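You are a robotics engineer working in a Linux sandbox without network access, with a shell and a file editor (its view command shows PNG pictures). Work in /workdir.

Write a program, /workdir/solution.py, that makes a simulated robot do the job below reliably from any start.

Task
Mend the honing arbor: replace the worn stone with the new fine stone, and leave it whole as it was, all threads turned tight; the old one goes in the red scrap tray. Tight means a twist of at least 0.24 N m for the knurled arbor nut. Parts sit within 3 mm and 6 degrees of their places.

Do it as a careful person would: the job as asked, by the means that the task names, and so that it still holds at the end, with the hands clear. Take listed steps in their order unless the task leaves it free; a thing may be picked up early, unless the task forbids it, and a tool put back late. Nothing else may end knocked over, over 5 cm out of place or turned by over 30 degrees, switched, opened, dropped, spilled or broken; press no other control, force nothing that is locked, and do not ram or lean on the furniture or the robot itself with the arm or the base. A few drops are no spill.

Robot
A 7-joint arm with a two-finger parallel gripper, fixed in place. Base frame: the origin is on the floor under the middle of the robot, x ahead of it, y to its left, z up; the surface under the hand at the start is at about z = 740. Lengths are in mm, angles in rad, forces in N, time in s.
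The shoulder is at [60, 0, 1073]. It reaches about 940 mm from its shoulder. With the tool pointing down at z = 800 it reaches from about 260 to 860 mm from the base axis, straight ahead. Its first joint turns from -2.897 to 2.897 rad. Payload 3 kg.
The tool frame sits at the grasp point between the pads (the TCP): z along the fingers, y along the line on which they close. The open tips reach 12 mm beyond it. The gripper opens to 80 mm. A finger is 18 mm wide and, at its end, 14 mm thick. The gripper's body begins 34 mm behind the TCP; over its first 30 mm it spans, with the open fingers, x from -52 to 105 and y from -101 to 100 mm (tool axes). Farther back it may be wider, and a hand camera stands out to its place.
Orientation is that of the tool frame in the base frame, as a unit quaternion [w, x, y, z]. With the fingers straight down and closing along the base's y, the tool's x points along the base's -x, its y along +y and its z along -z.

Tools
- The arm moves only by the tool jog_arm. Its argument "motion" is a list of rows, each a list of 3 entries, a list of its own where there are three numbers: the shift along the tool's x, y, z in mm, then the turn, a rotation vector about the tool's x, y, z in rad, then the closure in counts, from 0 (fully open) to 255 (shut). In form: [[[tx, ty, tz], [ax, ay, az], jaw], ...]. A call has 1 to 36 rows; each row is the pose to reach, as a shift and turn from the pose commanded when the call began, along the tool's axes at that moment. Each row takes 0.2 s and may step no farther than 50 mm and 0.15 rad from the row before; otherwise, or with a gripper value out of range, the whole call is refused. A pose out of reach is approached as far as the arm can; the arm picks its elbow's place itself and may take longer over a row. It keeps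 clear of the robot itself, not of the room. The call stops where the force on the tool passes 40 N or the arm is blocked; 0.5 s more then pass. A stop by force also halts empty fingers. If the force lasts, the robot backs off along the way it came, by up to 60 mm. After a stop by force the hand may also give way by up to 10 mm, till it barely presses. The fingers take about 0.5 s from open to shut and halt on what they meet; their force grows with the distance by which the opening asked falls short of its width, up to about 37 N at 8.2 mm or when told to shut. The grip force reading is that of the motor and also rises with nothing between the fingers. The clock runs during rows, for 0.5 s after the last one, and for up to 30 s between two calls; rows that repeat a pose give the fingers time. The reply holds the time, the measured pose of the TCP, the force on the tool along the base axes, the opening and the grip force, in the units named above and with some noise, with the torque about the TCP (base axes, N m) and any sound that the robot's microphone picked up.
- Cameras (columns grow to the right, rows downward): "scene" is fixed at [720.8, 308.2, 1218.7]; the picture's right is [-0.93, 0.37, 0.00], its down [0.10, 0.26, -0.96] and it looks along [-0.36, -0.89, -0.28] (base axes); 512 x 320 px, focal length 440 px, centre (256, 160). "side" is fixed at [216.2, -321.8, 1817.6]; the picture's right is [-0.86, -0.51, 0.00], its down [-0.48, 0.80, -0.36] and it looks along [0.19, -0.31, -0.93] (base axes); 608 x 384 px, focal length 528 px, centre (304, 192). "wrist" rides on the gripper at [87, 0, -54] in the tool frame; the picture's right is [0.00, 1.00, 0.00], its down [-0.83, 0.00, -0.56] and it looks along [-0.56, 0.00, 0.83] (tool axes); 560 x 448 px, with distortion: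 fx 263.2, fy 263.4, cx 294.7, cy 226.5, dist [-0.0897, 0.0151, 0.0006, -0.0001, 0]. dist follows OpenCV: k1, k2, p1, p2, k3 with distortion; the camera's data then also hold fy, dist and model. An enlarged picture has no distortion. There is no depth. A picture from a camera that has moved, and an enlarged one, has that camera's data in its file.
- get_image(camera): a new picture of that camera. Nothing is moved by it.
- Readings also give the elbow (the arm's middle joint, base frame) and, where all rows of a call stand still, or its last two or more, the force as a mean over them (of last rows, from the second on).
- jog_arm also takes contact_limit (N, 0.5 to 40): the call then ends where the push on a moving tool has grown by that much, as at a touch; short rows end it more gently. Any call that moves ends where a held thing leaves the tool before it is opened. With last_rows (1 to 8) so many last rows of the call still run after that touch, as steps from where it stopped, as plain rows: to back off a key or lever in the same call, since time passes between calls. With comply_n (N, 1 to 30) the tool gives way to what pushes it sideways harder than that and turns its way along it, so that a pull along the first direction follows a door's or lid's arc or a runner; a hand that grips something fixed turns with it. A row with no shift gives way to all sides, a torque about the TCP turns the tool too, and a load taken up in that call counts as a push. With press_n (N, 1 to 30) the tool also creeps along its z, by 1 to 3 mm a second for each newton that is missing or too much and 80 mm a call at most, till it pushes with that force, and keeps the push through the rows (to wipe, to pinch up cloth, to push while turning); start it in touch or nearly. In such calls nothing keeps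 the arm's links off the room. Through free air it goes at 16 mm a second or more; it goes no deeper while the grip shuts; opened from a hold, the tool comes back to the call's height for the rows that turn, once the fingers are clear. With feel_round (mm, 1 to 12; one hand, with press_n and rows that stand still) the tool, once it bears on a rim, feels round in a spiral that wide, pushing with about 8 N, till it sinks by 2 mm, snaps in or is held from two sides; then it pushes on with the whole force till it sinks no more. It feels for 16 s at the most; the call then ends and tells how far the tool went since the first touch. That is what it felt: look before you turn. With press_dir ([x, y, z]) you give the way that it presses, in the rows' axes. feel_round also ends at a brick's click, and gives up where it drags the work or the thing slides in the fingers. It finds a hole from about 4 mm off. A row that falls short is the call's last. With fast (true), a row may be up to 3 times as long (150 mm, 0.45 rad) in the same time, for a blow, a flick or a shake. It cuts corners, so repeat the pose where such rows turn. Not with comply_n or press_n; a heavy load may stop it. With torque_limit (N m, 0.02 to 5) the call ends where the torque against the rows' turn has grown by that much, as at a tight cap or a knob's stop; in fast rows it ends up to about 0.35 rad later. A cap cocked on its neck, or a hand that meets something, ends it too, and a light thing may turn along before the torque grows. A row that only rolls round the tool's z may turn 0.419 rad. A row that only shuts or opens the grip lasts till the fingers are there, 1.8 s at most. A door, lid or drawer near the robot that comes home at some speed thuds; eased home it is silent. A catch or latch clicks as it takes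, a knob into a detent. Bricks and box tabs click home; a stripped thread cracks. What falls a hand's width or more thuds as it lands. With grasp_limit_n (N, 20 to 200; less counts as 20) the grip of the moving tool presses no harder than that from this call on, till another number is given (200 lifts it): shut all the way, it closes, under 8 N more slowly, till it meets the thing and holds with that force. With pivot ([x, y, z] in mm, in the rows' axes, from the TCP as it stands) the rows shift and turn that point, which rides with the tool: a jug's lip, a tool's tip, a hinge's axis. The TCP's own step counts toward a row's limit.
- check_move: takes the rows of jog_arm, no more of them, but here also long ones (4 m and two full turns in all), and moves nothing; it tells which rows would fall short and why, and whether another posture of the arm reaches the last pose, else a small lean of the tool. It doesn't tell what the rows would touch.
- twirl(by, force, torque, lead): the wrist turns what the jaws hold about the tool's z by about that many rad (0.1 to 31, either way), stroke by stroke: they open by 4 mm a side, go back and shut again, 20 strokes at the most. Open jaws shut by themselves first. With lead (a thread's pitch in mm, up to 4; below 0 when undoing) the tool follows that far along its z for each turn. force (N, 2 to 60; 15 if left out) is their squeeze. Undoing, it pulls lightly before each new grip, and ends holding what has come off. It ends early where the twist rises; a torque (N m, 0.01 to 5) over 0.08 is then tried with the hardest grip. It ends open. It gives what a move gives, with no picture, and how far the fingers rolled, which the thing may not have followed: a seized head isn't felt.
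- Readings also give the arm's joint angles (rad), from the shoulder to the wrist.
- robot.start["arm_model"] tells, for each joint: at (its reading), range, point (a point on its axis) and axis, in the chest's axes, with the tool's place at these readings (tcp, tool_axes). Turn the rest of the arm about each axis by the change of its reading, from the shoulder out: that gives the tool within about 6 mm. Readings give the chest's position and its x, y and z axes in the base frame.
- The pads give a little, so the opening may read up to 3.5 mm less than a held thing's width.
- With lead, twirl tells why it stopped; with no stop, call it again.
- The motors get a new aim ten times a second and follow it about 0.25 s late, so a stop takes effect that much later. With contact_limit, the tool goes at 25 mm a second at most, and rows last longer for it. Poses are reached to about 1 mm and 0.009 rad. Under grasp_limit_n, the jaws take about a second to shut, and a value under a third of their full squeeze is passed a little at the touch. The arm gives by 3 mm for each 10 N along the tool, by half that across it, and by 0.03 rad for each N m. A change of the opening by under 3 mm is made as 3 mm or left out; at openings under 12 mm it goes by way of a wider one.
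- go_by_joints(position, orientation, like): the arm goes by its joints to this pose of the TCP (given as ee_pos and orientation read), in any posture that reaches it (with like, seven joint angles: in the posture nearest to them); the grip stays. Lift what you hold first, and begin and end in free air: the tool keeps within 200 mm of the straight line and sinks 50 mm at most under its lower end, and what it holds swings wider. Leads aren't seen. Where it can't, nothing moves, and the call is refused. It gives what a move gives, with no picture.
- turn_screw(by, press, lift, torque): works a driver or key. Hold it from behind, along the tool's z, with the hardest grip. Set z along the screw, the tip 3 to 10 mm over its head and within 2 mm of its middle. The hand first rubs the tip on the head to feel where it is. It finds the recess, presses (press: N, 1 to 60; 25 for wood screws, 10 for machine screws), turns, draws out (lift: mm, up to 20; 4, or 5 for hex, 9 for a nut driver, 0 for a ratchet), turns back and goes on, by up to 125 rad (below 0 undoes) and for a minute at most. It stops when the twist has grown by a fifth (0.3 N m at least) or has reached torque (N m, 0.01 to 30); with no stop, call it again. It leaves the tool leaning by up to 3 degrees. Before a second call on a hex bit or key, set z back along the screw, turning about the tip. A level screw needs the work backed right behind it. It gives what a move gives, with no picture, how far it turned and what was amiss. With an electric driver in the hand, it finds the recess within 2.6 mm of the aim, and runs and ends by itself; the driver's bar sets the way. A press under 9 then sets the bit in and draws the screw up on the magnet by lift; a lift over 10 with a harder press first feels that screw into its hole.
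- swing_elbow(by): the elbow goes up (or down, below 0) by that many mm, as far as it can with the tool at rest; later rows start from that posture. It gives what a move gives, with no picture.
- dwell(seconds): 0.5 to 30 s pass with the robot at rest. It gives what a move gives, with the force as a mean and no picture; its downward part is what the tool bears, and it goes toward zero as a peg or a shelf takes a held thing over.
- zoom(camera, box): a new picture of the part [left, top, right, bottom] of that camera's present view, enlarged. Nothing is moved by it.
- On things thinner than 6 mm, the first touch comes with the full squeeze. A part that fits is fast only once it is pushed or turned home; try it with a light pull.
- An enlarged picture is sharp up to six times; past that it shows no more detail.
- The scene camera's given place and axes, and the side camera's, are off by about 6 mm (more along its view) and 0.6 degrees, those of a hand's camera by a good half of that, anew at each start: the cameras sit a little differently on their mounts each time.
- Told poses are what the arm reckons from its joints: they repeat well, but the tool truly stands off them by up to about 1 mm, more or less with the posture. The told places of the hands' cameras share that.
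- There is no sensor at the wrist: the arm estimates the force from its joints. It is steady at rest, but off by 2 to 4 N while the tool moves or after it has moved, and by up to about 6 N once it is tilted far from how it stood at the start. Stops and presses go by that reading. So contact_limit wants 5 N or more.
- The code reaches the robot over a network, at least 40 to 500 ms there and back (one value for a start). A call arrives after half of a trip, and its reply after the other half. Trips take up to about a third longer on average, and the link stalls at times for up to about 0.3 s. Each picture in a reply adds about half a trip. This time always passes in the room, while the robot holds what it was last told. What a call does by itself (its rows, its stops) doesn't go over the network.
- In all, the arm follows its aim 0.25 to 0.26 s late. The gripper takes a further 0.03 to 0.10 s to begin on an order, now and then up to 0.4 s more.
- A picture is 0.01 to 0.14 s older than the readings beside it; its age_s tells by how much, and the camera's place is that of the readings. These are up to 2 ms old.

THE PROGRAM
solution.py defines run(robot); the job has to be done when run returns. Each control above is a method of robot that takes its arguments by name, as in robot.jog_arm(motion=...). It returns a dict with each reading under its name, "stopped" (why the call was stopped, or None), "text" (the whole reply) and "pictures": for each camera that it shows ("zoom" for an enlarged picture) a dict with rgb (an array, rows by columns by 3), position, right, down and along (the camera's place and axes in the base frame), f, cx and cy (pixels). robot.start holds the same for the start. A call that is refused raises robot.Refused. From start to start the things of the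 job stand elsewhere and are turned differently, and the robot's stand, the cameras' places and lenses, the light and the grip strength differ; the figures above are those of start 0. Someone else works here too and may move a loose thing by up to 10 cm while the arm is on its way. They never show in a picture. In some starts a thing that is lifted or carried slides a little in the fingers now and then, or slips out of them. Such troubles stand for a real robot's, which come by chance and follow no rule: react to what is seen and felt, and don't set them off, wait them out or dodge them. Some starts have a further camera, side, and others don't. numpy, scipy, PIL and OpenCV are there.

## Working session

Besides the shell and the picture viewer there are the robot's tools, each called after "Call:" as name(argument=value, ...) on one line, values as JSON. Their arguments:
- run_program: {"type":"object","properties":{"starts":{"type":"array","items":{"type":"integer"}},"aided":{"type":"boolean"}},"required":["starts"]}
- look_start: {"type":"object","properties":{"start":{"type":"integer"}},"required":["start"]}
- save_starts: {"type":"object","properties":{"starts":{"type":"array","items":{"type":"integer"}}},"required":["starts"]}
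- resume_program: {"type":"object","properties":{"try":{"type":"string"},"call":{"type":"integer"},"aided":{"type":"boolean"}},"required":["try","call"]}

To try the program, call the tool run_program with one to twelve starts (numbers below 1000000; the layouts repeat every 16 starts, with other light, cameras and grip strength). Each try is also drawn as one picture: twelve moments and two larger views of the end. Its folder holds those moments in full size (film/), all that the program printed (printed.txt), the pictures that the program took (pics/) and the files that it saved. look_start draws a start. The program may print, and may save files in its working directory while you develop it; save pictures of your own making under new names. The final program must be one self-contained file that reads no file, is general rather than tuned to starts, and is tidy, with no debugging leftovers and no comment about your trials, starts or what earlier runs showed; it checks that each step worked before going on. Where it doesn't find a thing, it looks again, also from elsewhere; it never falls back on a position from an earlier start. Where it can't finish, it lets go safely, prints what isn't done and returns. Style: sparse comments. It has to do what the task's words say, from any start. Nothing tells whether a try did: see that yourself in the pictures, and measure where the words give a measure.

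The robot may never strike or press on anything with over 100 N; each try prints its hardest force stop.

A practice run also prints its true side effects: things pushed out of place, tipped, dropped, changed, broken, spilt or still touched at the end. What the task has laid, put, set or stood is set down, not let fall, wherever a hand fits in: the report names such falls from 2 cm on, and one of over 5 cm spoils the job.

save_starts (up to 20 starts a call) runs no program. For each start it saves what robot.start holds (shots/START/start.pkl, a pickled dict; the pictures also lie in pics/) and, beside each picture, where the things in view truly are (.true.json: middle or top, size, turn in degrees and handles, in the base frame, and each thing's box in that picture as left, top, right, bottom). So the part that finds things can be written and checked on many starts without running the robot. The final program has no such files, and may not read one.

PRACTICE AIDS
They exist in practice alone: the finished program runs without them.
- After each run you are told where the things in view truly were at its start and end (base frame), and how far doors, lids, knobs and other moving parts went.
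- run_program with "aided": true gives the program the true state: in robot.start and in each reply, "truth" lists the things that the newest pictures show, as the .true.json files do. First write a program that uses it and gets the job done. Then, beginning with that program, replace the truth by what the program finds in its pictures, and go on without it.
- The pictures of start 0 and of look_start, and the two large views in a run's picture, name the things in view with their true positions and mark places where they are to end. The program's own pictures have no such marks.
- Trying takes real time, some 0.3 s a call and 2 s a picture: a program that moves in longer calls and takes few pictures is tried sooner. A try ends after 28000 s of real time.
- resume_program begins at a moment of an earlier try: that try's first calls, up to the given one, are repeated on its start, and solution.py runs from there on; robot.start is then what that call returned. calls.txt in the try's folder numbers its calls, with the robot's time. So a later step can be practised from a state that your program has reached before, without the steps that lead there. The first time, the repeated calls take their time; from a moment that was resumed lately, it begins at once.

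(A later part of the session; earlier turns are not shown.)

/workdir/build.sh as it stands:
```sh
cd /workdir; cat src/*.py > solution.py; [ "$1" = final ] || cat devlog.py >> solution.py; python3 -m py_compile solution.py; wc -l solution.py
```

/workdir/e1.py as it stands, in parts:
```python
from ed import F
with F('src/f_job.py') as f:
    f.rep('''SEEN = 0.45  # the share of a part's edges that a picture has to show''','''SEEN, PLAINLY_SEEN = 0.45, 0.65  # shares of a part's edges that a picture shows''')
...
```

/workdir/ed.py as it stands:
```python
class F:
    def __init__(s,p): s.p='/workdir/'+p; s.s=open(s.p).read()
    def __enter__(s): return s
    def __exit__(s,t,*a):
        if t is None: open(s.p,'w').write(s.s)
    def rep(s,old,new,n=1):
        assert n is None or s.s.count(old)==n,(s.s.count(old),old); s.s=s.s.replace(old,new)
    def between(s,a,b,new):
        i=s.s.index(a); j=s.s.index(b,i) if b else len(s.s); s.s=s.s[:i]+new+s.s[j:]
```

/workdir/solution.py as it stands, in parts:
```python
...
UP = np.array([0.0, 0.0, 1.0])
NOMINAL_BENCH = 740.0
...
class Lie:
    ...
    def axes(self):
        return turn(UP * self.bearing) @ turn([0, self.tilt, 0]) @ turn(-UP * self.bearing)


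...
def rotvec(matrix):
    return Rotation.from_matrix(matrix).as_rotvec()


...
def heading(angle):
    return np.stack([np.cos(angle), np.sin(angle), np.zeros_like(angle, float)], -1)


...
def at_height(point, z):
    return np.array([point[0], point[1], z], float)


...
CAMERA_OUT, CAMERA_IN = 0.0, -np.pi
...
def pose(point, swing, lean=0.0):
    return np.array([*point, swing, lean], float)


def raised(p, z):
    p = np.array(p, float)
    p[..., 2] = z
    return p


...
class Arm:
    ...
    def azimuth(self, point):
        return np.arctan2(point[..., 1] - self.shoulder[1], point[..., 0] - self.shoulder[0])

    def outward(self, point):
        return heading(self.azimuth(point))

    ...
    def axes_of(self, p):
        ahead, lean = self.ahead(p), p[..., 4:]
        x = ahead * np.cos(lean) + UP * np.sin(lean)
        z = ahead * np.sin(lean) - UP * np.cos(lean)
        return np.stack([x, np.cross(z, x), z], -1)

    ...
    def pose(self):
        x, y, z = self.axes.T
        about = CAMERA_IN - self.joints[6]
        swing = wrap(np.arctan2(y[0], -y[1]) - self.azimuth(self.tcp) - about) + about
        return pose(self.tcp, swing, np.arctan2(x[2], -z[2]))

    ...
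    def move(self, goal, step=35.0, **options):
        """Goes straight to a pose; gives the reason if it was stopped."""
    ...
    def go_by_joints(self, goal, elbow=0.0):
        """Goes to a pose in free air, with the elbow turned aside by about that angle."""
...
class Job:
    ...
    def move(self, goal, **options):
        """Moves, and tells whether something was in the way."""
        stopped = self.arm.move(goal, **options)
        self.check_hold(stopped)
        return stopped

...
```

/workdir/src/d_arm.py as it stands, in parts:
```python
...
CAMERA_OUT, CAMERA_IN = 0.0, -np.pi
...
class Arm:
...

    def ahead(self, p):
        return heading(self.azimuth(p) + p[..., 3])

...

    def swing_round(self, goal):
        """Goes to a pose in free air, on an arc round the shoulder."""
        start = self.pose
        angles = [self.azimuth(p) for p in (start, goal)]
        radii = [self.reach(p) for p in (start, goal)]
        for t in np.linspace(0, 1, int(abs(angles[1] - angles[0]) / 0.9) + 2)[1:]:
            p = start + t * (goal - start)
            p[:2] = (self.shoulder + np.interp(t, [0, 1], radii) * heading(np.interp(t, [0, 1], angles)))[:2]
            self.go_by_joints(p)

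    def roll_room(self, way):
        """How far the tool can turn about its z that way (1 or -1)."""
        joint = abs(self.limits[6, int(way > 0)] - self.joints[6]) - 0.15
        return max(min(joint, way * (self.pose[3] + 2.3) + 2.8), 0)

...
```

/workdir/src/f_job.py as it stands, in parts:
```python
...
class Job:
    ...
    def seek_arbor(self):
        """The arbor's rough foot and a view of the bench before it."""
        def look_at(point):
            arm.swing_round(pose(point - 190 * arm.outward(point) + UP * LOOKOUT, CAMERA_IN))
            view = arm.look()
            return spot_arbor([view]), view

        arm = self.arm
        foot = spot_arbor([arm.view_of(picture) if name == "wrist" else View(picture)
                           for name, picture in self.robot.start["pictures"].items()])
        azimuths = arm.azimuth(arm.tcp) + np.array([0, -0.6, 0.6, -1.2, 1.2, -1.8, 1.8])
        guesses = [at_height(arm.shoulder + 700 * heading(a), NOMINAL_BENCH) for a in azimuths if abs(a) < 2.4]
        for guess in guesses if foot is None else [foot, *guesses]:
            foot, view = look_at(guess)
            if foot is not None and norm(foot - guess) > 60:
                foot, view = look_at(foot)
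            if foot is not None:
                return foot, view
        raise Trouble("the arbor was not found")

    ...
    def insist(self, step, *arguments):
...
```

View /workdir/v/a.png

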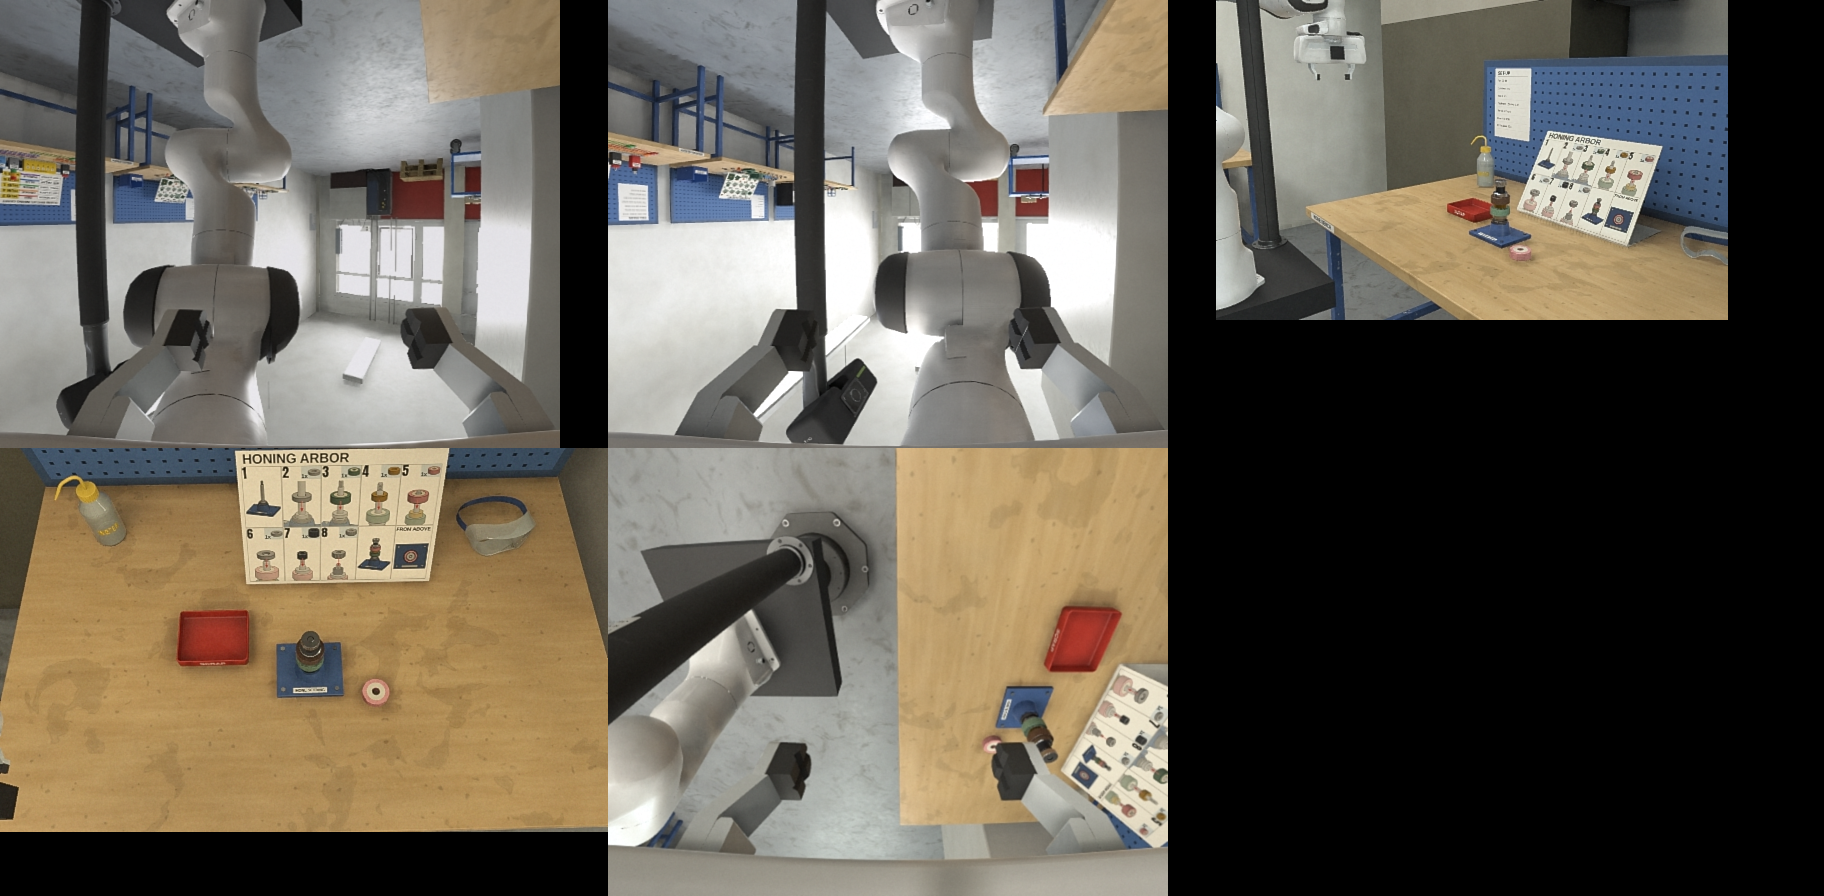

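```bash
cd /workdir && cat > x.py <<'E'
def run(robot):
    np.set_printoptions(precision=2, suppress=True, linewidth=200)
    arm = Arm(robot); point = np.array([200, 700, 740.])
    goal = pose(point - 190 * arm.outward(point) + UP * 340, CAMERA_IN); start = arm.pose
    def polar(az, reach, z, swing): return pose(at_height(arm.shoulder + reach * heading(az), z), swing)
    def attempt(tag, g, elbow=0.0):
        try: arm.go_by_joints(g, elbow); print(tag, 'ok', arm.joints, arm.pose); return True
        except robot.Refused as e: print(tag, e)
    az, reach = arm.azimuth(start), arm.reach(start)
    for d in (-0.7, 0.5):
        p = polar(az + d, reach, start[2], start[3])
        o = robot.check_move(motion=[[((p[:3] - arm.tcp) @ arm.axes).tolist(), rotvec(arm.axes.T @ arm.axes_of(p)).tolist(), 0]])
        print(d, {k: v for k, v in o.items()})
    if attempt('goal', goal): return
    print(arm.move(polar(az + 0.6, reach, 1270, -1.5 * np.pi), step=20), arm.joints, arm.pose)
    attempt('in', polar(az + 0.7, 100, 1270, -1.5 * np.pi))
    attempt('round', polar(1.37, 100, 1270, CAMERA_IN))
    attempt('out', raised(goal, 1270))
    attempt('goal', goal)
E
cat src/*.py x.py > solution.py
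```

```text
(no output)
```

Call:
run_program(starts=[21,40,216], aided=true)

```text
start 21: the program ran to its end; ended at 15 s after 8 calls; force stops 0; side effects: none; picture: runs/039_start21/film.png
truly, at the start (base frame, mm): wheel flange middle [200.0, 700.0, 805.0], turned 0.0 degrees; coarse stone middle [200.0, 700.0, 820.0], turned 0.0 degrees; brass spacer ring middle [200.0, 700.0, 837.0], turned 0.0 degrees; fine stone middle [336.0, 643.0, 750.0], turned -33.0 degrees; wheel flange middle [200.0, 700.0, 869.0], turned 0.0 degrees; clamping sleeve middle [200.0, 700.0, 883.0], turned 0.0 degrees; knurled arbor nut middle [200.0, 700.0, 900.0], turned 0.0 degrees; worn stone middle [200.0, 700.0, 854.0], turned 0.0 degrees; red scrap tray inside top [-5.0, 775.0, 744.0], turned 0.0 degrees
truly, at the end (base frame, mm): wheel flange middle [200.0, 700.0, 805.0], turned 0.0 degrees; coarse stone middle [200.0, 700.0, 820.0], turned 0.0 degrees; brass spacer ring middle [200.0, 700.0, 837.0], turned 0.0 degrees; fine stone middle [336.0, 643.0, 750.0], turned -33.0 degrees; wheel flange middle [200.0, 700.0, 869.0], turned 0.0 degrees; clamping sleeve middle [200.0, 700.0, 883.0], turned 0.0 degrees; knurled arbor nut middle [200.0, 700.0, 900.0], turned 0.0 degrees; worn stone middle [200.0, 700.0, 854.0], turned 0.0 degrees; red scrap tray inside top [-5.0, 775.0, 744.0], turned 0.0 degrees
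0, 700.0, 869.0], 'size': [42.0, 42.0, 10.0], 'yaw': 0.0, 'tilt': 0, 'foot_top_z': [864.0, 874.0]}, {'name': 'clamping sleeve', 'centre': [200.0, 700.0, 883.0], 'size': [28.0, 28.0, 18.0], 'yaw': 0.0, 'tilt': 0, 'foot_top_z': [874.0, 892.0]}, {'name': 'knurled arbor nut', 'centre': [200.0, 700.0, 900.0], 'size': [36.0, 36.0, 17.0], 'yaw': 0.0, 'tilt': 0, 'foot_top_z': [892.0, 909.0]}, {'name': 'worn stone', 'centre': [200.0, 700.0, 854.0], 'size': [56.0, 56.0, 20.0], 'yaw': 0.0, 'tilt': 0, 'foot_top_z': [844.0, 864.0]}, {'name': 'red scrap tray inside', 'top': [-5.0, 775.0, 744.0], 'size': [136.0, 106.0], 'yaw': 0.0}], 'pictures': {}}
0.5 {'stopped': None, 'text': 'every row is in reach', 'every row is in reach': '', 'truth': [{'name': 'wheel flange', 'centre': [200.0, 700.0, 805.0], 'size': [42.0, 42.0, 10.0], 'yaw': 0.0, 'tilt': 0, 'foot_top_z': [800.0, 810.0]}, {'name': 'coarse stone', 'centre': [200.0, 700.0, 820.0], 'size': [56.0, 56.0, 20.0], 'yaw': 0.0, 'tilt': 0, 'foot_top_z': [810.0, 830.0]}, {'name': 'brass spacer ring', 'centre': [200.0, 700.0, 837.0], 'size': [38.0, 38.0, 14.0], 'yaw': 0.0, 'tilt': 0, 'foot_top_z': [830.0, 844.0]}, {'name': 'fine stone', 'centre': [336.0, 643.0, 750.0], 'size': [56.0, 56.0, 20.0], 'yaw': -33.0, 'tilt': 0, 'foot_top_z': [740.0, 760.0]}, {'name': 'wheel flange', 'centre': [200.0, 700.0, 869.0], 'size': [42.0, 42.0, 10.0], 'yaw': 0.0, 'tilt': 0, 'foot_top_z': [864.0, 874.0]}, {'name': 'clamping sleeve', 'centre': [200.0, 700.0, 883.0], 'size': [28.0, 28.0, 18.0], 'yaw': 0.0, 'tilt': 0, 'foot_top_z': [874.0, 892.0]}, {'name': 'knurled arbor nut', 'centre': [200.0, 700.0, 900.0], 'size': [36.0, 36.0, 17.0], 'yaw': 0.0, 'tilt': 0, 'foot_top_z': [892.0, 909.0]}, {'name': 'worn stone', 'centre': [200.0, 700.0, 854.0], 'size': [56.0,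 56.0, 20.0], 'yaw': 0.0, 'tilt': 0, 'foot_top_z': [844.0, 864.0]}, {'name': 'red scrap tray inside', 'top': [-5.0, 775.0, 744.0], 'size': [136.0, 106.0], 'yaw': 0.0}], 'pictures': {}}
goal it found no way there; nothing moved
out of reach [ 0.78 -1.05  0.9   2.05  0.78  1.82  1.22] [-224.1   317.   1220.2    -5.08    0.  ]
in ok [ 2.68 -1.35  0.03  2.43  0.03  2.06  1.46] [ -34.4    32.6  1270.     -4.71    0.  ]
round ok [ 1.4  -1.34 -0.01  2.43 -0.01  2.06  0.03] [  79.8    97.7  1269.7    -3.14    0.  ]
out ok [ 1.32 -0.1   0.05  1.67  0.01  1.57 -0.01] [ 162.5   513.6  1270.2    -3.14    0.  ]
goal ok [ 1.29 -0.08  0.08  2.13  0.01  1.08 -0.01] [ 163.2   513.5  1080.4    -3.14    0.  ]

start 40: the program ran to its end; ended at 18 s after 8 calls; force stops 0; side effects: none; picture: runs/039_start40/film.png
truly, at the start (base frame, mm): wheel flange middle [200.0, 700.0, 805.0], turned 0.0 degrees; coarse stone middle [200.0, 700.0, 820.0], turned 0.0 degrees; brass spacer ring middle [200.0, 700.0, 837.0], turned 0.0 degrees; fine stone middle [264.0, 544.0, 750.0], turned -118.0 degrees; wheel flange middle [200.0, 700.0, 869.0], turned 0.0 degrees; clamping sleeve middle [200.0, 700.0, 883.0], turned 0.0 degrees; knurled arbor nut middle [200.0, 700.0, 900.0], turned 0.0 degrees; worn stone middle [200.0, 700.0, 854.0], turned 0.0 degrees; red scrap tray inside top [-5.0, 775.0, 744.0], turned 0.0 degrees
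truly, at the end (base frame, mm): wheel flange middle [200.0, 700.0, 805.0], turned 0.0 degrees; coarse stone middle [200.0, 700.0, 820.0], turned 0.0 degrees; brass spacer ring middle [200.0, 700.0, 837.0], turned 0.0 degrees; fine stone middle [264.0, 544.0, 750.0], turned -118.0 degrees; wheel flange middle [200.0, 700.0, 869.0], turned 0.0 degrees; clamping sleeve middle [200.0, 700.0, 883.0], turned 0.0 degrees; knurled arbor nut middle [200.0, 700.0, 900.0], turned 0.0 degrees; worn stone middle [200.0, 700.0, 854.0], turned 0.0 degrees; red scrap tray inside top [-5.0, 775.0, 744.0], turned 0.0 degrees
: [200.0, 700.0, 869.0], 'size': [42.0, 42.0, 10.0], 'yaw': 0.0, 'tilt': 0, 'foot_top_z': [864.0, 874.0]}, {'name': 'clamping sleeve', 'centre': [200.0, 700.0, 883.0], 'size': [28.0, 28.0, 18.0], 'yaw': 0.0, 'tilt': 0, 'foot_top_z': [874.0, 892.0]}, {'name': 'knurled arbor nut', 'centre': [200.0, 700.0, 900.0], 'size': [36.0, 36.0, 17.0], 'yaw': 0.0, 'tilt': 0, 'foot_top_z': [892.0, 909.0]}, {'name': 'worn stone', 'centre': [200.0, 700.0, 854.0], 'size': [56.0, 56.0, 20.0], 'yaw': 0.0, 'tilt': 0, 'foot_top_z': [844.0, 864.0]}, {'name': 'red scrap tray inside', 'top': [-5.0, 775.0, 744.0], 'size': [136.0, 106.0], 'yaw': 0.0}], 'pictures': {}}
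0.5 {'stopped': None, 'text': 'every row is in reach', 'every row is in reach': '', 'truth': [{'name': 'wheel flange', 'centre': [200.0, 700.0, 805.0], 'size': [42.0, 42.0, 10.0], 'yaw': 0.0, 'tilt': 0, 'foot_top_z': [800.0, 810.0]}, {'name': 'coarse stone', 'centre': [200.0, 700.0, 820.0], 'size': [56.0, 56.0, 20.0], 'yaw': 0.0, 'tilt': 0, 'foot_top_z': [810.0, 830.0]}, {'name': 'brass spacer ring', 'centre': [200.0, 700.0, 837.0], 'size': [38.0, 38.0, 14.0], 'yaw': 0.0, 'tilt': 0, 'foot_top_z': [830.0, 844.0]}, {'name': 'fine stone', 'centre': [264.0, 544.0, 750.0], 'size': [56.0, 56.0, 20.0], 'yaw': -118.0, 'tilt': 0, 'foot_top_z': [740.0, 760.0]}, {'name': 'wheel flange', 'centre': [200.0, 700.0, 869.0], 'size': [42.0, 42.0, 10.0], 'yaw': 0.0, 'tilt': 0, 'foot_top_z': [864.0, 874.0]}, {'name': 'clamping sleeve', 'centre': [200.0, 700.0, 883.0], 'size': [28.0, 28.0, 18.0], 'yaw': 0.0, 'tilt': 0, 'foot_top_z': [874.0, 892.0]}, {'name': 'knurled arbor nut', 'centre': [200.0, 700.0, 900.0], 'size': [36.0, 36.0, 17.0], 'yaw': 0.0, 'tilt': 0, 'foot_top_z': [892.0, 909.0]}, {'name': 'worn stone', 'centre': [200.0, 700.0, 854.0], 'size': [56.0, 56.0, 20.0], 'yaw': 0.0, 'tilt': 0, 'foot_top_z': [844.0, 864.0]}, {'name': 'red scrap tray inside', 'top': [-5.0, 775.0, 744.0], 'size': [136.0, 106.0], 'yaw': 0.0}], 'pictures': {}}
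goal it found no way there; nothing moved
None [ 1.11 -1.02  0.89  1.86  0.79  1.94  0.85] [-347.9   164.7  1270.5    -4.71   -0.01]
in ok [ 2.7  -1.35  0.03  2.43  0.04  2.05  1.44] [ -36.5    28.2  1270.1    -4.71    0.  ]
round ok [ 1.4  -1.34 -0.01  2.43 -0.01  2.05  0.02] [  79.8    97.9  1270.3    -3.14   -0.  ]
out ok [ 1.33 -0.1   0.04  1.67  0.    1.57  0.  ] [ 163.1   514.1  1270.     -3.14   -0.  ]
goal ok [ 1.3  -0.08  0.07  2.14  0.01  1.08 -0.  ] [ 162.8   513.6  1080.5    -3.14   -0.  ]

start 216: the program ran to its end; ended at 5 s after 3 calls; force stops 0; side effects: none; picture: runs/039_start216/film.png
truly, at the start (base frame, mm): wheel flange middle [200.0, 700.0, 805.0], turned 0.0 degrees; coarse stone middle [200.0, 700.0, 820.0], turned 0.0 degrees; brass spacer ring middle [200.0, 700.0, 837.0], turned 0.0 degrees; fine stone middle [264.0, 544.0, 750.0], turned -118.0 degrees; wheel flange middle [200.0, 700.0, 869.0], turned 0.0 degrees; clamping sleeve middle [200.0, 700.0, 883.0], turned 0.0 degrees; knurled arbor nut middle [200.0, 700.0, 900.0], turned 0.0 degrees; worn stone middle [200.0, 700.0, 854.0], turned 0.0 degrees; red scrap tray inside top [-5.0, 775.0, 744.0], turned 0.0 degrees
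truly, at the end (base frame, mm): wheel flange middle [200.0, 700.0, 805.0], turned 0.0 degrees; coarse stone middle [200.0, 700.0, 820.0], turned 0.0 degrees; brass spacer ring middle [200.0, 700.0, 837.0], turned 0.0 degrees; fine stone middle [264.0, 544.0, 750.0], turned -118.0 degrees; wheel flange middle [200.0, 700.0, 869.0], turned 0.0 degrees; clamping sleeve middle [200.0, 700.0, 883.0], turned 0.0 degrees; knurled arbor nut middle [200.0, 700.0, 900.0], turned 0.0 degrees; worn stone middle [200.0, 700.0, 854.0], turned 0.0 degrees; red scrap tray inside top [-5.0, 775.0, 744.0], turned 0.0 degrees
e', 'centre': [264.0, 544.0, 750.0], 'size': [56.0, 56.0, 20.0], 'yaw': -118.0, 'tilt': 0, 'foot_top_z': [740.0, 760.0]}, {'name': 'wheel flange', 'centre': [200.0, 700.0, 869.0], 'size': [42.0, 42.0, 10.0], 'yaw': 0.0, 'tilt': 0, 'foot_top_z': [864.0, 874.0]}, {'name': 'clamping sleeve', 'centre': [200.0, 700.0, 883.0], 'size': [28.0, 28.0, 18.0], 'yaw': 0.0, 'tilt': 0, 'foot_top_z': [874.0, 892.0]}, {'name': 'knurled arbor nut', 'centre': [200.0, 700.0, 900.0], 'size': [36.0, 36.0, 17.0], 'yaw': 0.0, 'tilt': 0, 'foot_top_z': [892.0, 909.0]}, {'name': 'worn stone', 'centre': [200.0, 700.0, 854.0], 'size': [56.0, 56.0, 20.0], 'yaw': 0.0, 'tilt': 0, 'foot_top_z': [844.0, 864.0]}, {'name': 'red scrap tray inside', 'top': [-5.0, 775.0, 744.0], 'size': [136.0, 106.0], 'yaw': 0.0}], 'pictures': {}}
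0.5 {'stopped': None, 'text': "would fall short: row 1 (row 1: the arm would meet the robot's body; short by 261.0 mm and 0.454 rad; another posture of the arm reaches the last pose)", 'would fall short': "row 1 (row 1: the arm would meet the robot's body; short by 261.0 mm and 0.454 rad; another posture of the arm reaches the last pose)", 'truth': [{'name': 'wheel flange', 'centre': [200.0, 700.0, 805.0], 'size': [42.0, 42.0, 10.0], 'yaw': 0.0, 'tilt': 0, 'foot_top_z': [800.0, 810.0]}, {'name': 'coarse stone', 'centre': [200.0, 700.0, 820.0], 'size': [56.0, 56.0, 20.0], 'yaw': 0.0, 'tilt': 0, 'foot_top_z': [810.0, 830.0]}, {'name': 'brass spacer ring', 'centre': [200.0, 700.0, 837.0], 'size': [38.0, 38.0, 14.0], 'yaw': 0.0, 'tilt': 0, 'foot_top_z': [830.0, 844.0]}, {'name': 'fine stone', 'centre': [264.0, 544.0, 750.0], 'size': [56.0, 56.0, 20.0], 'yaw': -118.0, 'tilt': 0, 'foot_top_z': [740.0, 760.0]}, {'name': 'wheel flange', 'centre': [200.0, 700.0, 869.0], 'size': [42.0, 42.0, 10.0], 'yaw': 0.0, 'tilt': 0, 'foot_top_z': [864.0, 874.0]}, {'name': 'clamping sleeve', 'centre': [200.0, 700.0, 883.0], 'size': [28.0, 28.0, 18.0], 'yaw': 0.0, 'tilt': 0, 'foot_top_z': [874.0, 892.0]}, {'name': 'knurled arbor nut', 'centre': [200.0, 700.0, 900.0], 'size': [36.0, 36.0, 17.0], 'yaw': 0.0, 'tilt': 0, 'foot_top_z': [892.0, 909.0]}, {'name': 'worn stone', 'centre': [200.0, 700.0, 854.0], 'size': [56.0, 56.0, 20.0], 'yaw': 0.0, 'tilt': 0, 'foot_top_z': [844.0, 864.0]}, {'name': 'red scrap tray inside', 'top': [-5.0, 775.0, 744.0], 'size': [136.0, 106.0], 'yaw': 0.0}], 'pictures': {}}
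goal ok [ 1.44 -0.08 -0.07  2.14 -0.    1.08  0.01] [ 162.8   513.2  1079.8    -3.14   -0.  ]
```

```bash
cd /workdir && cat > e2.py <<'E'
from ed import F
with F('src/d_arm.py') as f:
    f.rep('''    def ahead(self, p):''','''    def polar(self, azimuth, reach, z):
        return at_height(self.shoulder + reach * heading(azimuth), z)

    def ahead(self, p):''')
    f.between('''    def swing_round(self, goal):''','''    def roll_room''','''    def can_reach(self, goal):
        shift, spin = (goal[:3] - self.tcp) @ self.axes, rotvec(self.axes.T @ self.axes_of(goal))
        return "fall short" not in self.robot.check_move(motion=[[shift.tolist(), spin.tolist(), self.jaw]])["text"]

    def swing_round(self, goal):
        """Goes to a pose in free air, on an arc round the shoulder."""
        ends = np.array([[self.azimuth(p), self.reach(p), *p[2:]] for p in (self.pose, goal)])
        try:
            for stage in np.linspace(*ends, int(np.ptp(ends[:, 0]) / 0.9) + 2)[1:]:
                self.go_by_joints(pose(self.polar(*stage[:3]), *stage[3:]))
        except self.robot.Refused:
            self.tuck_round(goal)

    def tuck_round(self, goal):
        """Gets an arm that is caught at the robot's mast to a pose: off to the free side, then over the shoulder."""
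        start, high = self.pose, self.shoulder[2] + 200
        swing = np.clip(start[3], 1.5 * CAMERA_IN, CAMERA_OUT)
        for aside in (0.7, 0.4, -0.7):
            free = pose(self.polar(self.azimuth(start) + aside, self.reach(start), start[2]), swing)
            if self.can_reach(free):
                self.move(free, step=20)
                break
        self.go_by_joints(pose(self.polar(self.azimuth(self.tcp), 100, high), swing))
        for reach in (100, 450):
            self.go_by_joints(pose(self.polar(self.azimuth(goal), reach, high), goal[3]))
        self.go_by_joints(goal)

''')
with F('src/f_job.py') as f:
    f.rep('''[at_height(arm.shoulder + 700 * heading(a), NOMINAL_BENCH) for a in azimuths if abs(a) < 2.4]''','''[arm.polar(azimuth, 700, NOMINAL_BENCH) for azimuth in azimuths if abs(azimuth) < 2]''')
E
python3 e2.py; cat > x.py <<'E'
def run(robot):
    np.set_printoptions(precision=2, suppress=True, linewidth=200)
    job = Job(robot); arm = job.arm; g = arm.go_by_joints
    def spy(*a):
        t = arm.tcp
        try: g(*a)
        except robot.Refused: print('refused from', t); raise
        print(t.round(), '->', arm.tcp.round())
    arm.go_by_joints = spy
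    print(job.insist(job.seek_arbor)[0])
E
cat src/*.py x.py > solution.py
```

```text
(no output)
```

Call:
run_program(starts=[21,53,72,149,264,277,104], aided=true)

```text
start 21: the program ran to its end; ended at 19 s after 9 calls; force stops 0; side effects: none; picture: runs/040_start21/film.png
truly, at the start (base frame, mm): wheel flange middle [200.0, 700.0, 805.0], turned 0.0 degrees; coarse stone middle [200.0, 700.0, 820.0], turned 0.0 degrees; brass spacer ring middle [200.0, 700.0, 837.0], turned 0.0 degrees; fine stone middle [336.0, 643.0, 750.0], turned -33.0 degrees; wheel flange middle [200.0, 700.0, 869.0], turned 0.0 degrees; clamping sleeve middle [200.0, 700.0, 883.0], turned 0.0 degrees; knurled arbor nut middle [200.0, 700.0, 900.0], turned 0.0 degrees; worn stone middle [200.0, 700.0, 854.0], turned 0.0 degrees; red scrap tray inside top [-5.0, 775.0, 744.0], turned 0.0 degrees
truly, at the end (base frame, mm): wheel flange middle [200.0, 700.0, 805.0], turned 0.0 degrees; coarse stone middle [200.0, 700.0, 820.0], turned 0.0 degrees; brass spacer ring middle [200.0, 700.0, 837.0], turned 0.0 degrees; fine stone middle [336.0, 643.0, 750.0], turned -33.0 degrees; wheel flange middle [200.0, 700.0, 869.0], turned 0.0 degrees; clamping sleeve middle [200.0, 700.0, 883.0], turned 0.0 degrees; knurled arbor nut middle [200.0, 700.0, 900.0], turned 0.0 degrees; worn stone middle [200.0, 700.0, 854.0], turned 0.0 degrees; red scrap tray inside top [-5.0, 775.0, 744.0], turned 0.0 degrees
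refused from [-168.4  379.8 1197.2]
[-359.  143. 1197.] -> [ -34.   32. 1273.]
[ -34.   32. 1273.] -> [  80.   98. 1273.]
[  80.   98. 1273.] -> [ 149.  442. 1273.]
[ 149.  442. 1273.] -> [ 162.  508. 1080.]
[201.07 700.43 740.  ]

start 53: the program ran to its end; ended at 17 s after 9 calls; force stops 0; side effects: none; picture: runs/040_start53/film.png
truly, at the start (base frame, mm): wheel flange middle [200.0, 700.0, 805.0], turned 0.0 degrees; coarse stone middle [200.0, 700.0, 820.0], turned 0.0 degrees; brass spacer ring middle [200.0, 700.0, 837.0], turned 0.0 degrees; fine stone middle [336.0, 643.0, 750.0], turned -33.0 degrees; wheel flange middle [200.0, 700.0, 869.0], turned 0.0 degrees; clamping sleeve middle [200.0, 700.0, 883.0], turned 0.0 degrees; knurled arbor nut middle [200.0, 700.0, 900.0], turned 0.0 degrees; worn stone middle [200.0, 700.0, 854.0], turned 0.0 degrees; red scrap tray inside top [-5.0, 775.0, 744.0], turned 0.0 degrees
truly, at the end (base frame, mm): wheel flange middle [200.0, 700.0, 805.0], turned 0.0 degrees; coarse stone middle [200.0, 700.0, 820.0], turned 0.0 degrees; brass spacer ring middle [200.0, 700.0, 837.0], turned 0.0 degrees; fine stone middle [336.0, 643.0, 750.0], turned -33.0 degrees; wheel flange middle [200.0, 700.0, 869.0], turned 0.0 degrees; clamping sleeve middle [200.0, 700.0, 883.0], turned 0.0 degrees; knurled arbor nut middle [200.0, 700.0, 900.0], turned 0.0 degrees; worn stone middle [200.0, 700.0, 854.0], turned 0.0 degrees; red scrap tray inside top [-5.0, 775.0, 744.0], turned 0.0 degrees
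refused from [-179.9  369.  1122.9]
[-362.  127. 1123.] -> [ -36.   29. 1273.]
[ -36.   29. 1273.] -> [  80.   98. 1273.]
[  80.   98. 1273.] -> [ 150.  441. 1273.]
[ 150.  441. 1273.] -> [ 166.  515. 1080.]
[202.21 712.44 740.  ]

start 72: the program ran to its end; ended at 18 s after 9 calls; force stops 0; side effects: none; picture: runs/040_start72/film.png
truly, at the start (base frame, mm): wheel flange middle [200.0, 700.0, 805.0], turned 0.0 degrees; coarse stone middle [200.0, 700.0, 820.0], turned 0.0 degrees; brass spacer ring middle [200.0, 700.0, 837.0], turned 0.0 degrees; fine stone middle [264.0, 544.0, 750.0], turned -118.0 degrees; wheel flange middle [200.0, 700.0, 869.0], turned 0.0 degrees; clamping sleeve middle [200.0, 700.0, 883.0], turned 0.0 degrees; knurled arbor nut middle [200.0, 700.0, 900.0], turned 0.0 degrees; worn stone middle [200.0, 700.0, 854.0], turned 0.0 degrees; red scrap tray inside top [-5.0, 775.0, 744.0], turned 0.0 degrees
truly, at the end (base frame, mm): coarse stone middle [200.0, 700.0, 820.0], turned 0.0 degrees; brass spacer ring middle [200.0, 700.0, 837.0], turned 0.0 degrees; fine stone middle [264.0, 544.0, 750.0], turned -118.0 degrees; wheel flange middle [200.0, 700.0, 869.0], turned 0.0 degrees; clamping sleeve middle [200.0, 700.0, 883.0], turned 0.0 degrees; knurled arbor nut middle [200.0, 700.0, 900.0], turned 0.0 degrees; worn stone middle [200.0, 700.0, 854.0], turned 0.0 degrees; red scrap tray inside top [-5.0, 775.0, 744.0], turned 0.0 degrees
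refused from [-171.8  372.6 1123.6]
[-358.  135. 1123.] -> [ -35.   30. 1273.]
[ -35.   30. 1273.] -> [  80.   98. 1273.]
[  80.   98. 1273.] -> [ 150.  441. 1272.]
[ 150.  441. 1272.] -> [ 163.  506. 1080.]
[204.8  701.61 740.  ]

start 149: the program ran to its end; ended at 18 s after 9 calls; force stops 0; side effects: none; picture: runs/040_start149/film.png
truly, at the start (base frame, mm): wheel flange middle [200.0, 700.0, 805.0], turned 0.0 degrees; coarse stone middle [200.0, 700.0, 820.0], turned 0.0 degrees; brass spacer ring middle [200.0, 700.0, 837.0], turned 0.0 degrees; fine stone middle [336.0, 643.0, 750.0], turned -33.0 degrees; wheel flange middle [200.0, 700.0, 869.0], turned 0.0 degrees; clamping sleeve middle [200.0, 700.0, 883.0], turned 0.0 degrees; knurled arbor nut middle [200.0, 700.0, 900.0], turned 0.0 degrees; worn stone middle [200.0, 700.0, 854.0], turned 0.0 degrees; red scrap tray inside top [-5.0, 775.0, 744.0], turned 0.0 degrees
truly, at the end (base frame, mm): wheel flange middle [200.0, 700.0, 805.0], turned 0.0 degrees; coarse stone middle [200.0, 700.0, 820.0], turned 0.0 degrees; brass spacer ring middle [200.0, 700.0, 837.0], turned 0.0 degrees; fine stone middle [336.0, 643.0, 750.0], turned -33.0 degrees; wheel flange middle [200.0, 700.0, 869.0], turned 0.0 degrees; clamping sleeve middle [200.0, 700.0, 883.0], turned 0.0 degrees; knurled arbor nut middle [200.0, 700.0, 900.0], turned 0.0 degrees; worn stone middle [200.0, 700.0, 854.0], turned 0.0 degrees; red scrap tray inside top [-5.0, 775.0, 744.0], turned 0.0 degrees; scrap tray middle [-5.0, 775.0, 755.0], turned 0.0 degrees
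refused from [-202.   357.1 1164.7]
[-370.  104. 1164.] -> [ -37.   24. 1273.]
[ -37.   24. 1273.] -> [  74.   99. 1273.]
[  74.   99. 1273.] -> [ 123.  445. 1273.]
[ 123.  445. 1273.] -> [ 136.  543. 1080.]
[204.   711.29 740.  ]

start 264: the program ran to its end; ended at 18 s after 10 calls; force stops 0; side effects: none; picture: runs/040_start264/film.png
truly, at the start (base frame, mm): wheel flange middle [200.0, 700.0, 805.0], turned 0.0 degrees; coarse stone middle [200.0, 700.0, 820.0], turned 0.0 degrees; brass spacer ring middle [200.0, 700.0, 837.0], turned 0.0 degrees; fine stone middle [264.0, 544.0, 750.0], turned -118.0 degrees; wheel flange middle [200.0, 700.0, 869.0], turned 0.0 degrees; clamping sleeve middle [200.0, 700.0, 883.0], turned 0.0 degrees; knurled arbor nut middle [200.0, 700.0, 900.0], turned 0.0 degrees; worn stone middle [200.0, 700.0, 854.0], turned 0.0 degrees; red scrap tray inside top [-5.0, 775.0, 744.0], turned 0.0 degrees
truly, at the end (base frame, mm): wheel flange middle [200.0, 700.0, 805.0], turned 0.0 degrees; coarse stone middle [200.0, 700.0, 820.0], turned 0.0 degrees; brass spacer ring middle [200.0, 700.0, 837.0], turned 0.0 degrees; fine stone middle [264.0, 544.0, 750.0], turned -118.0 degrees; wheel flange middle [200.0, 700.0, 869.0], turned 0.0 degrees; clamping sleeve middle [200.0, 700.0, 883.0], turned 0.0 degrees; knurled arbor nut middle [200.0, 700.0, 900.0], turned 0.0 degrees; worn stone middle [200.0, 700.0, 854.0], turned 0.0 degrees; red scrap tray inside top [-5.0, 775.0, 744.0], turned 0.0 degrees
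refused from [-196.4  340.1 1112.9]
[-309.  213. 1113.] -> [ -27.   50. 1273.]
[ -27.   50. 1273.] -> [  80.   98. 1273.]
[  80.   98. 1273.] -> [ 148.  442. 1272.]
[ 148.  442. 1272.] -> [ 162.  511. 1080.]
[205.61 703.83 740.  ]

start 277: the program ran to its end; ended at 6 s after 3 calls; force stops 0; side effects: none; picture: runs/040_start277/film.png
truly, at the start (base frame, mm): wheel flange middle [200.0, 700.0, 805.0], turned 0.0 degrees; coarse stone middle [200.0, 700.0, 820.0], turned 0.0 degrees; brass spacer ring middle [200.0, 700.0, 837.0], turned 0.0 degrees; fine stone middle [336.0, 643.0, 750.0], turned -33.0 degrees; wheel flange middle [200.0, 700.0, 869.0], turned 0.0 degrees; clamping sleeve middle [200.0, 700.0, 883.0], turned 0.0 degrees; knurled arbor nut middle [200.0, 700.0, 900.0], turned 0.0 degrees; worn stone middle [200.0, 700.0, 854.0], turned 0.0 degrees; red scrap tray inside top [-5.0, 775.0, 744.0], turned 0.0 degrees
truly, at the end (base frame, mm): wheel flange middle [200.0, 700.0, 805.0], turned 0.0 degrees; coarse stone middle [200.0, 700.0, 820.0], turned 0.0 degrees; brass spacer ring middle [200.0, 700.0, 837.0], turned 0.0 degrees; fine stone middle [336.0, 643.0, 750.0], turned -33.0 degrees; wheel flange middle [200.0, 700.0, 869.0], turned 0.0 degrees; clamping sleeve middle [200.0, 700.0, 883.0], turned 0.0 degrees; knurled arbor nut middle [200.0, 700.0, 900.0], turned 0.0 degrees; worn stone middle [200.0, 700.0, 854.0], turned 0.0 degrees; red scrap tray inside top [-5.0, 775.0, 744.0], turned 0.0 degrees
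[-194.  485. 1118.] -> [ 166.  520. 1080.]
[201.89 712.08 740.  ]

start 104: the program ran to its end; ended at 7 s after 3 calls; force stops 0; side effects: none; picture: runs/040_start104/film.png
truly, at the start (base frame, mm): wheel flange middle [200.0, 700.0, 805.0], turned 0.0 degrees; coarse stone middle [200.0, 700.0, 820.0], turned 0.0 degrees; brass spacer ring middle [200.0, 700.0, 837.0], turned 0.0 degrees; fine stone middle [264.0, 544.0, 750.0], turned -118.0 degrees; wheel flange middle [200.0, 700.0, 869.0], turned 0.0 degrees; clamping sleeve middle [200.0, 700.0, 883.0], turned 0.0 degrees; knurled arbor nut middle [200.0, 700.0, 900.0], turned 0.0 degrees; worn stone middle [200.0, 700.0, 854.0], turned 0.0 degrees; red scrap tray inside top [-5.0, 775.0, 744.0], turned 0.0 degrees
truly, at the end (base frame, mm): wheel flange middle [200.0, 700.0, 805.0], turned 0.0 degrees; coarse stone middle [200.0, 700.0, 820.0], turned 0.0 degrees; brass spacer ring middle [200.0, 700.0, 837.0], turned 0.0 degrees; fine stone middle [264.0, 544.0, 750.0], turned -118.0 degrees; wheel flange middle [200.0, 700.0, 869.0], turned 0.0 degrees; clamping sleeve middle [200.0, 700.0, 883.0], turned 0.0 degrees; knurled arbor nut middle [200.0, 700.0, 900.0], turned 0.0 degrees; worn stone middle [200.0, 700.0, 854.0], turned 0.0 degrees; red scrap tray inside top [-5.0, 775.0, 744.0], turned 0.0 degrees
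[-149.  455. 1149.] -> [ 162.  515. 1080.]
[202.88 705.73 740.  ]
```

```bash
cd /workdir && sh build.sh
```

```text
1648 solution.py
```

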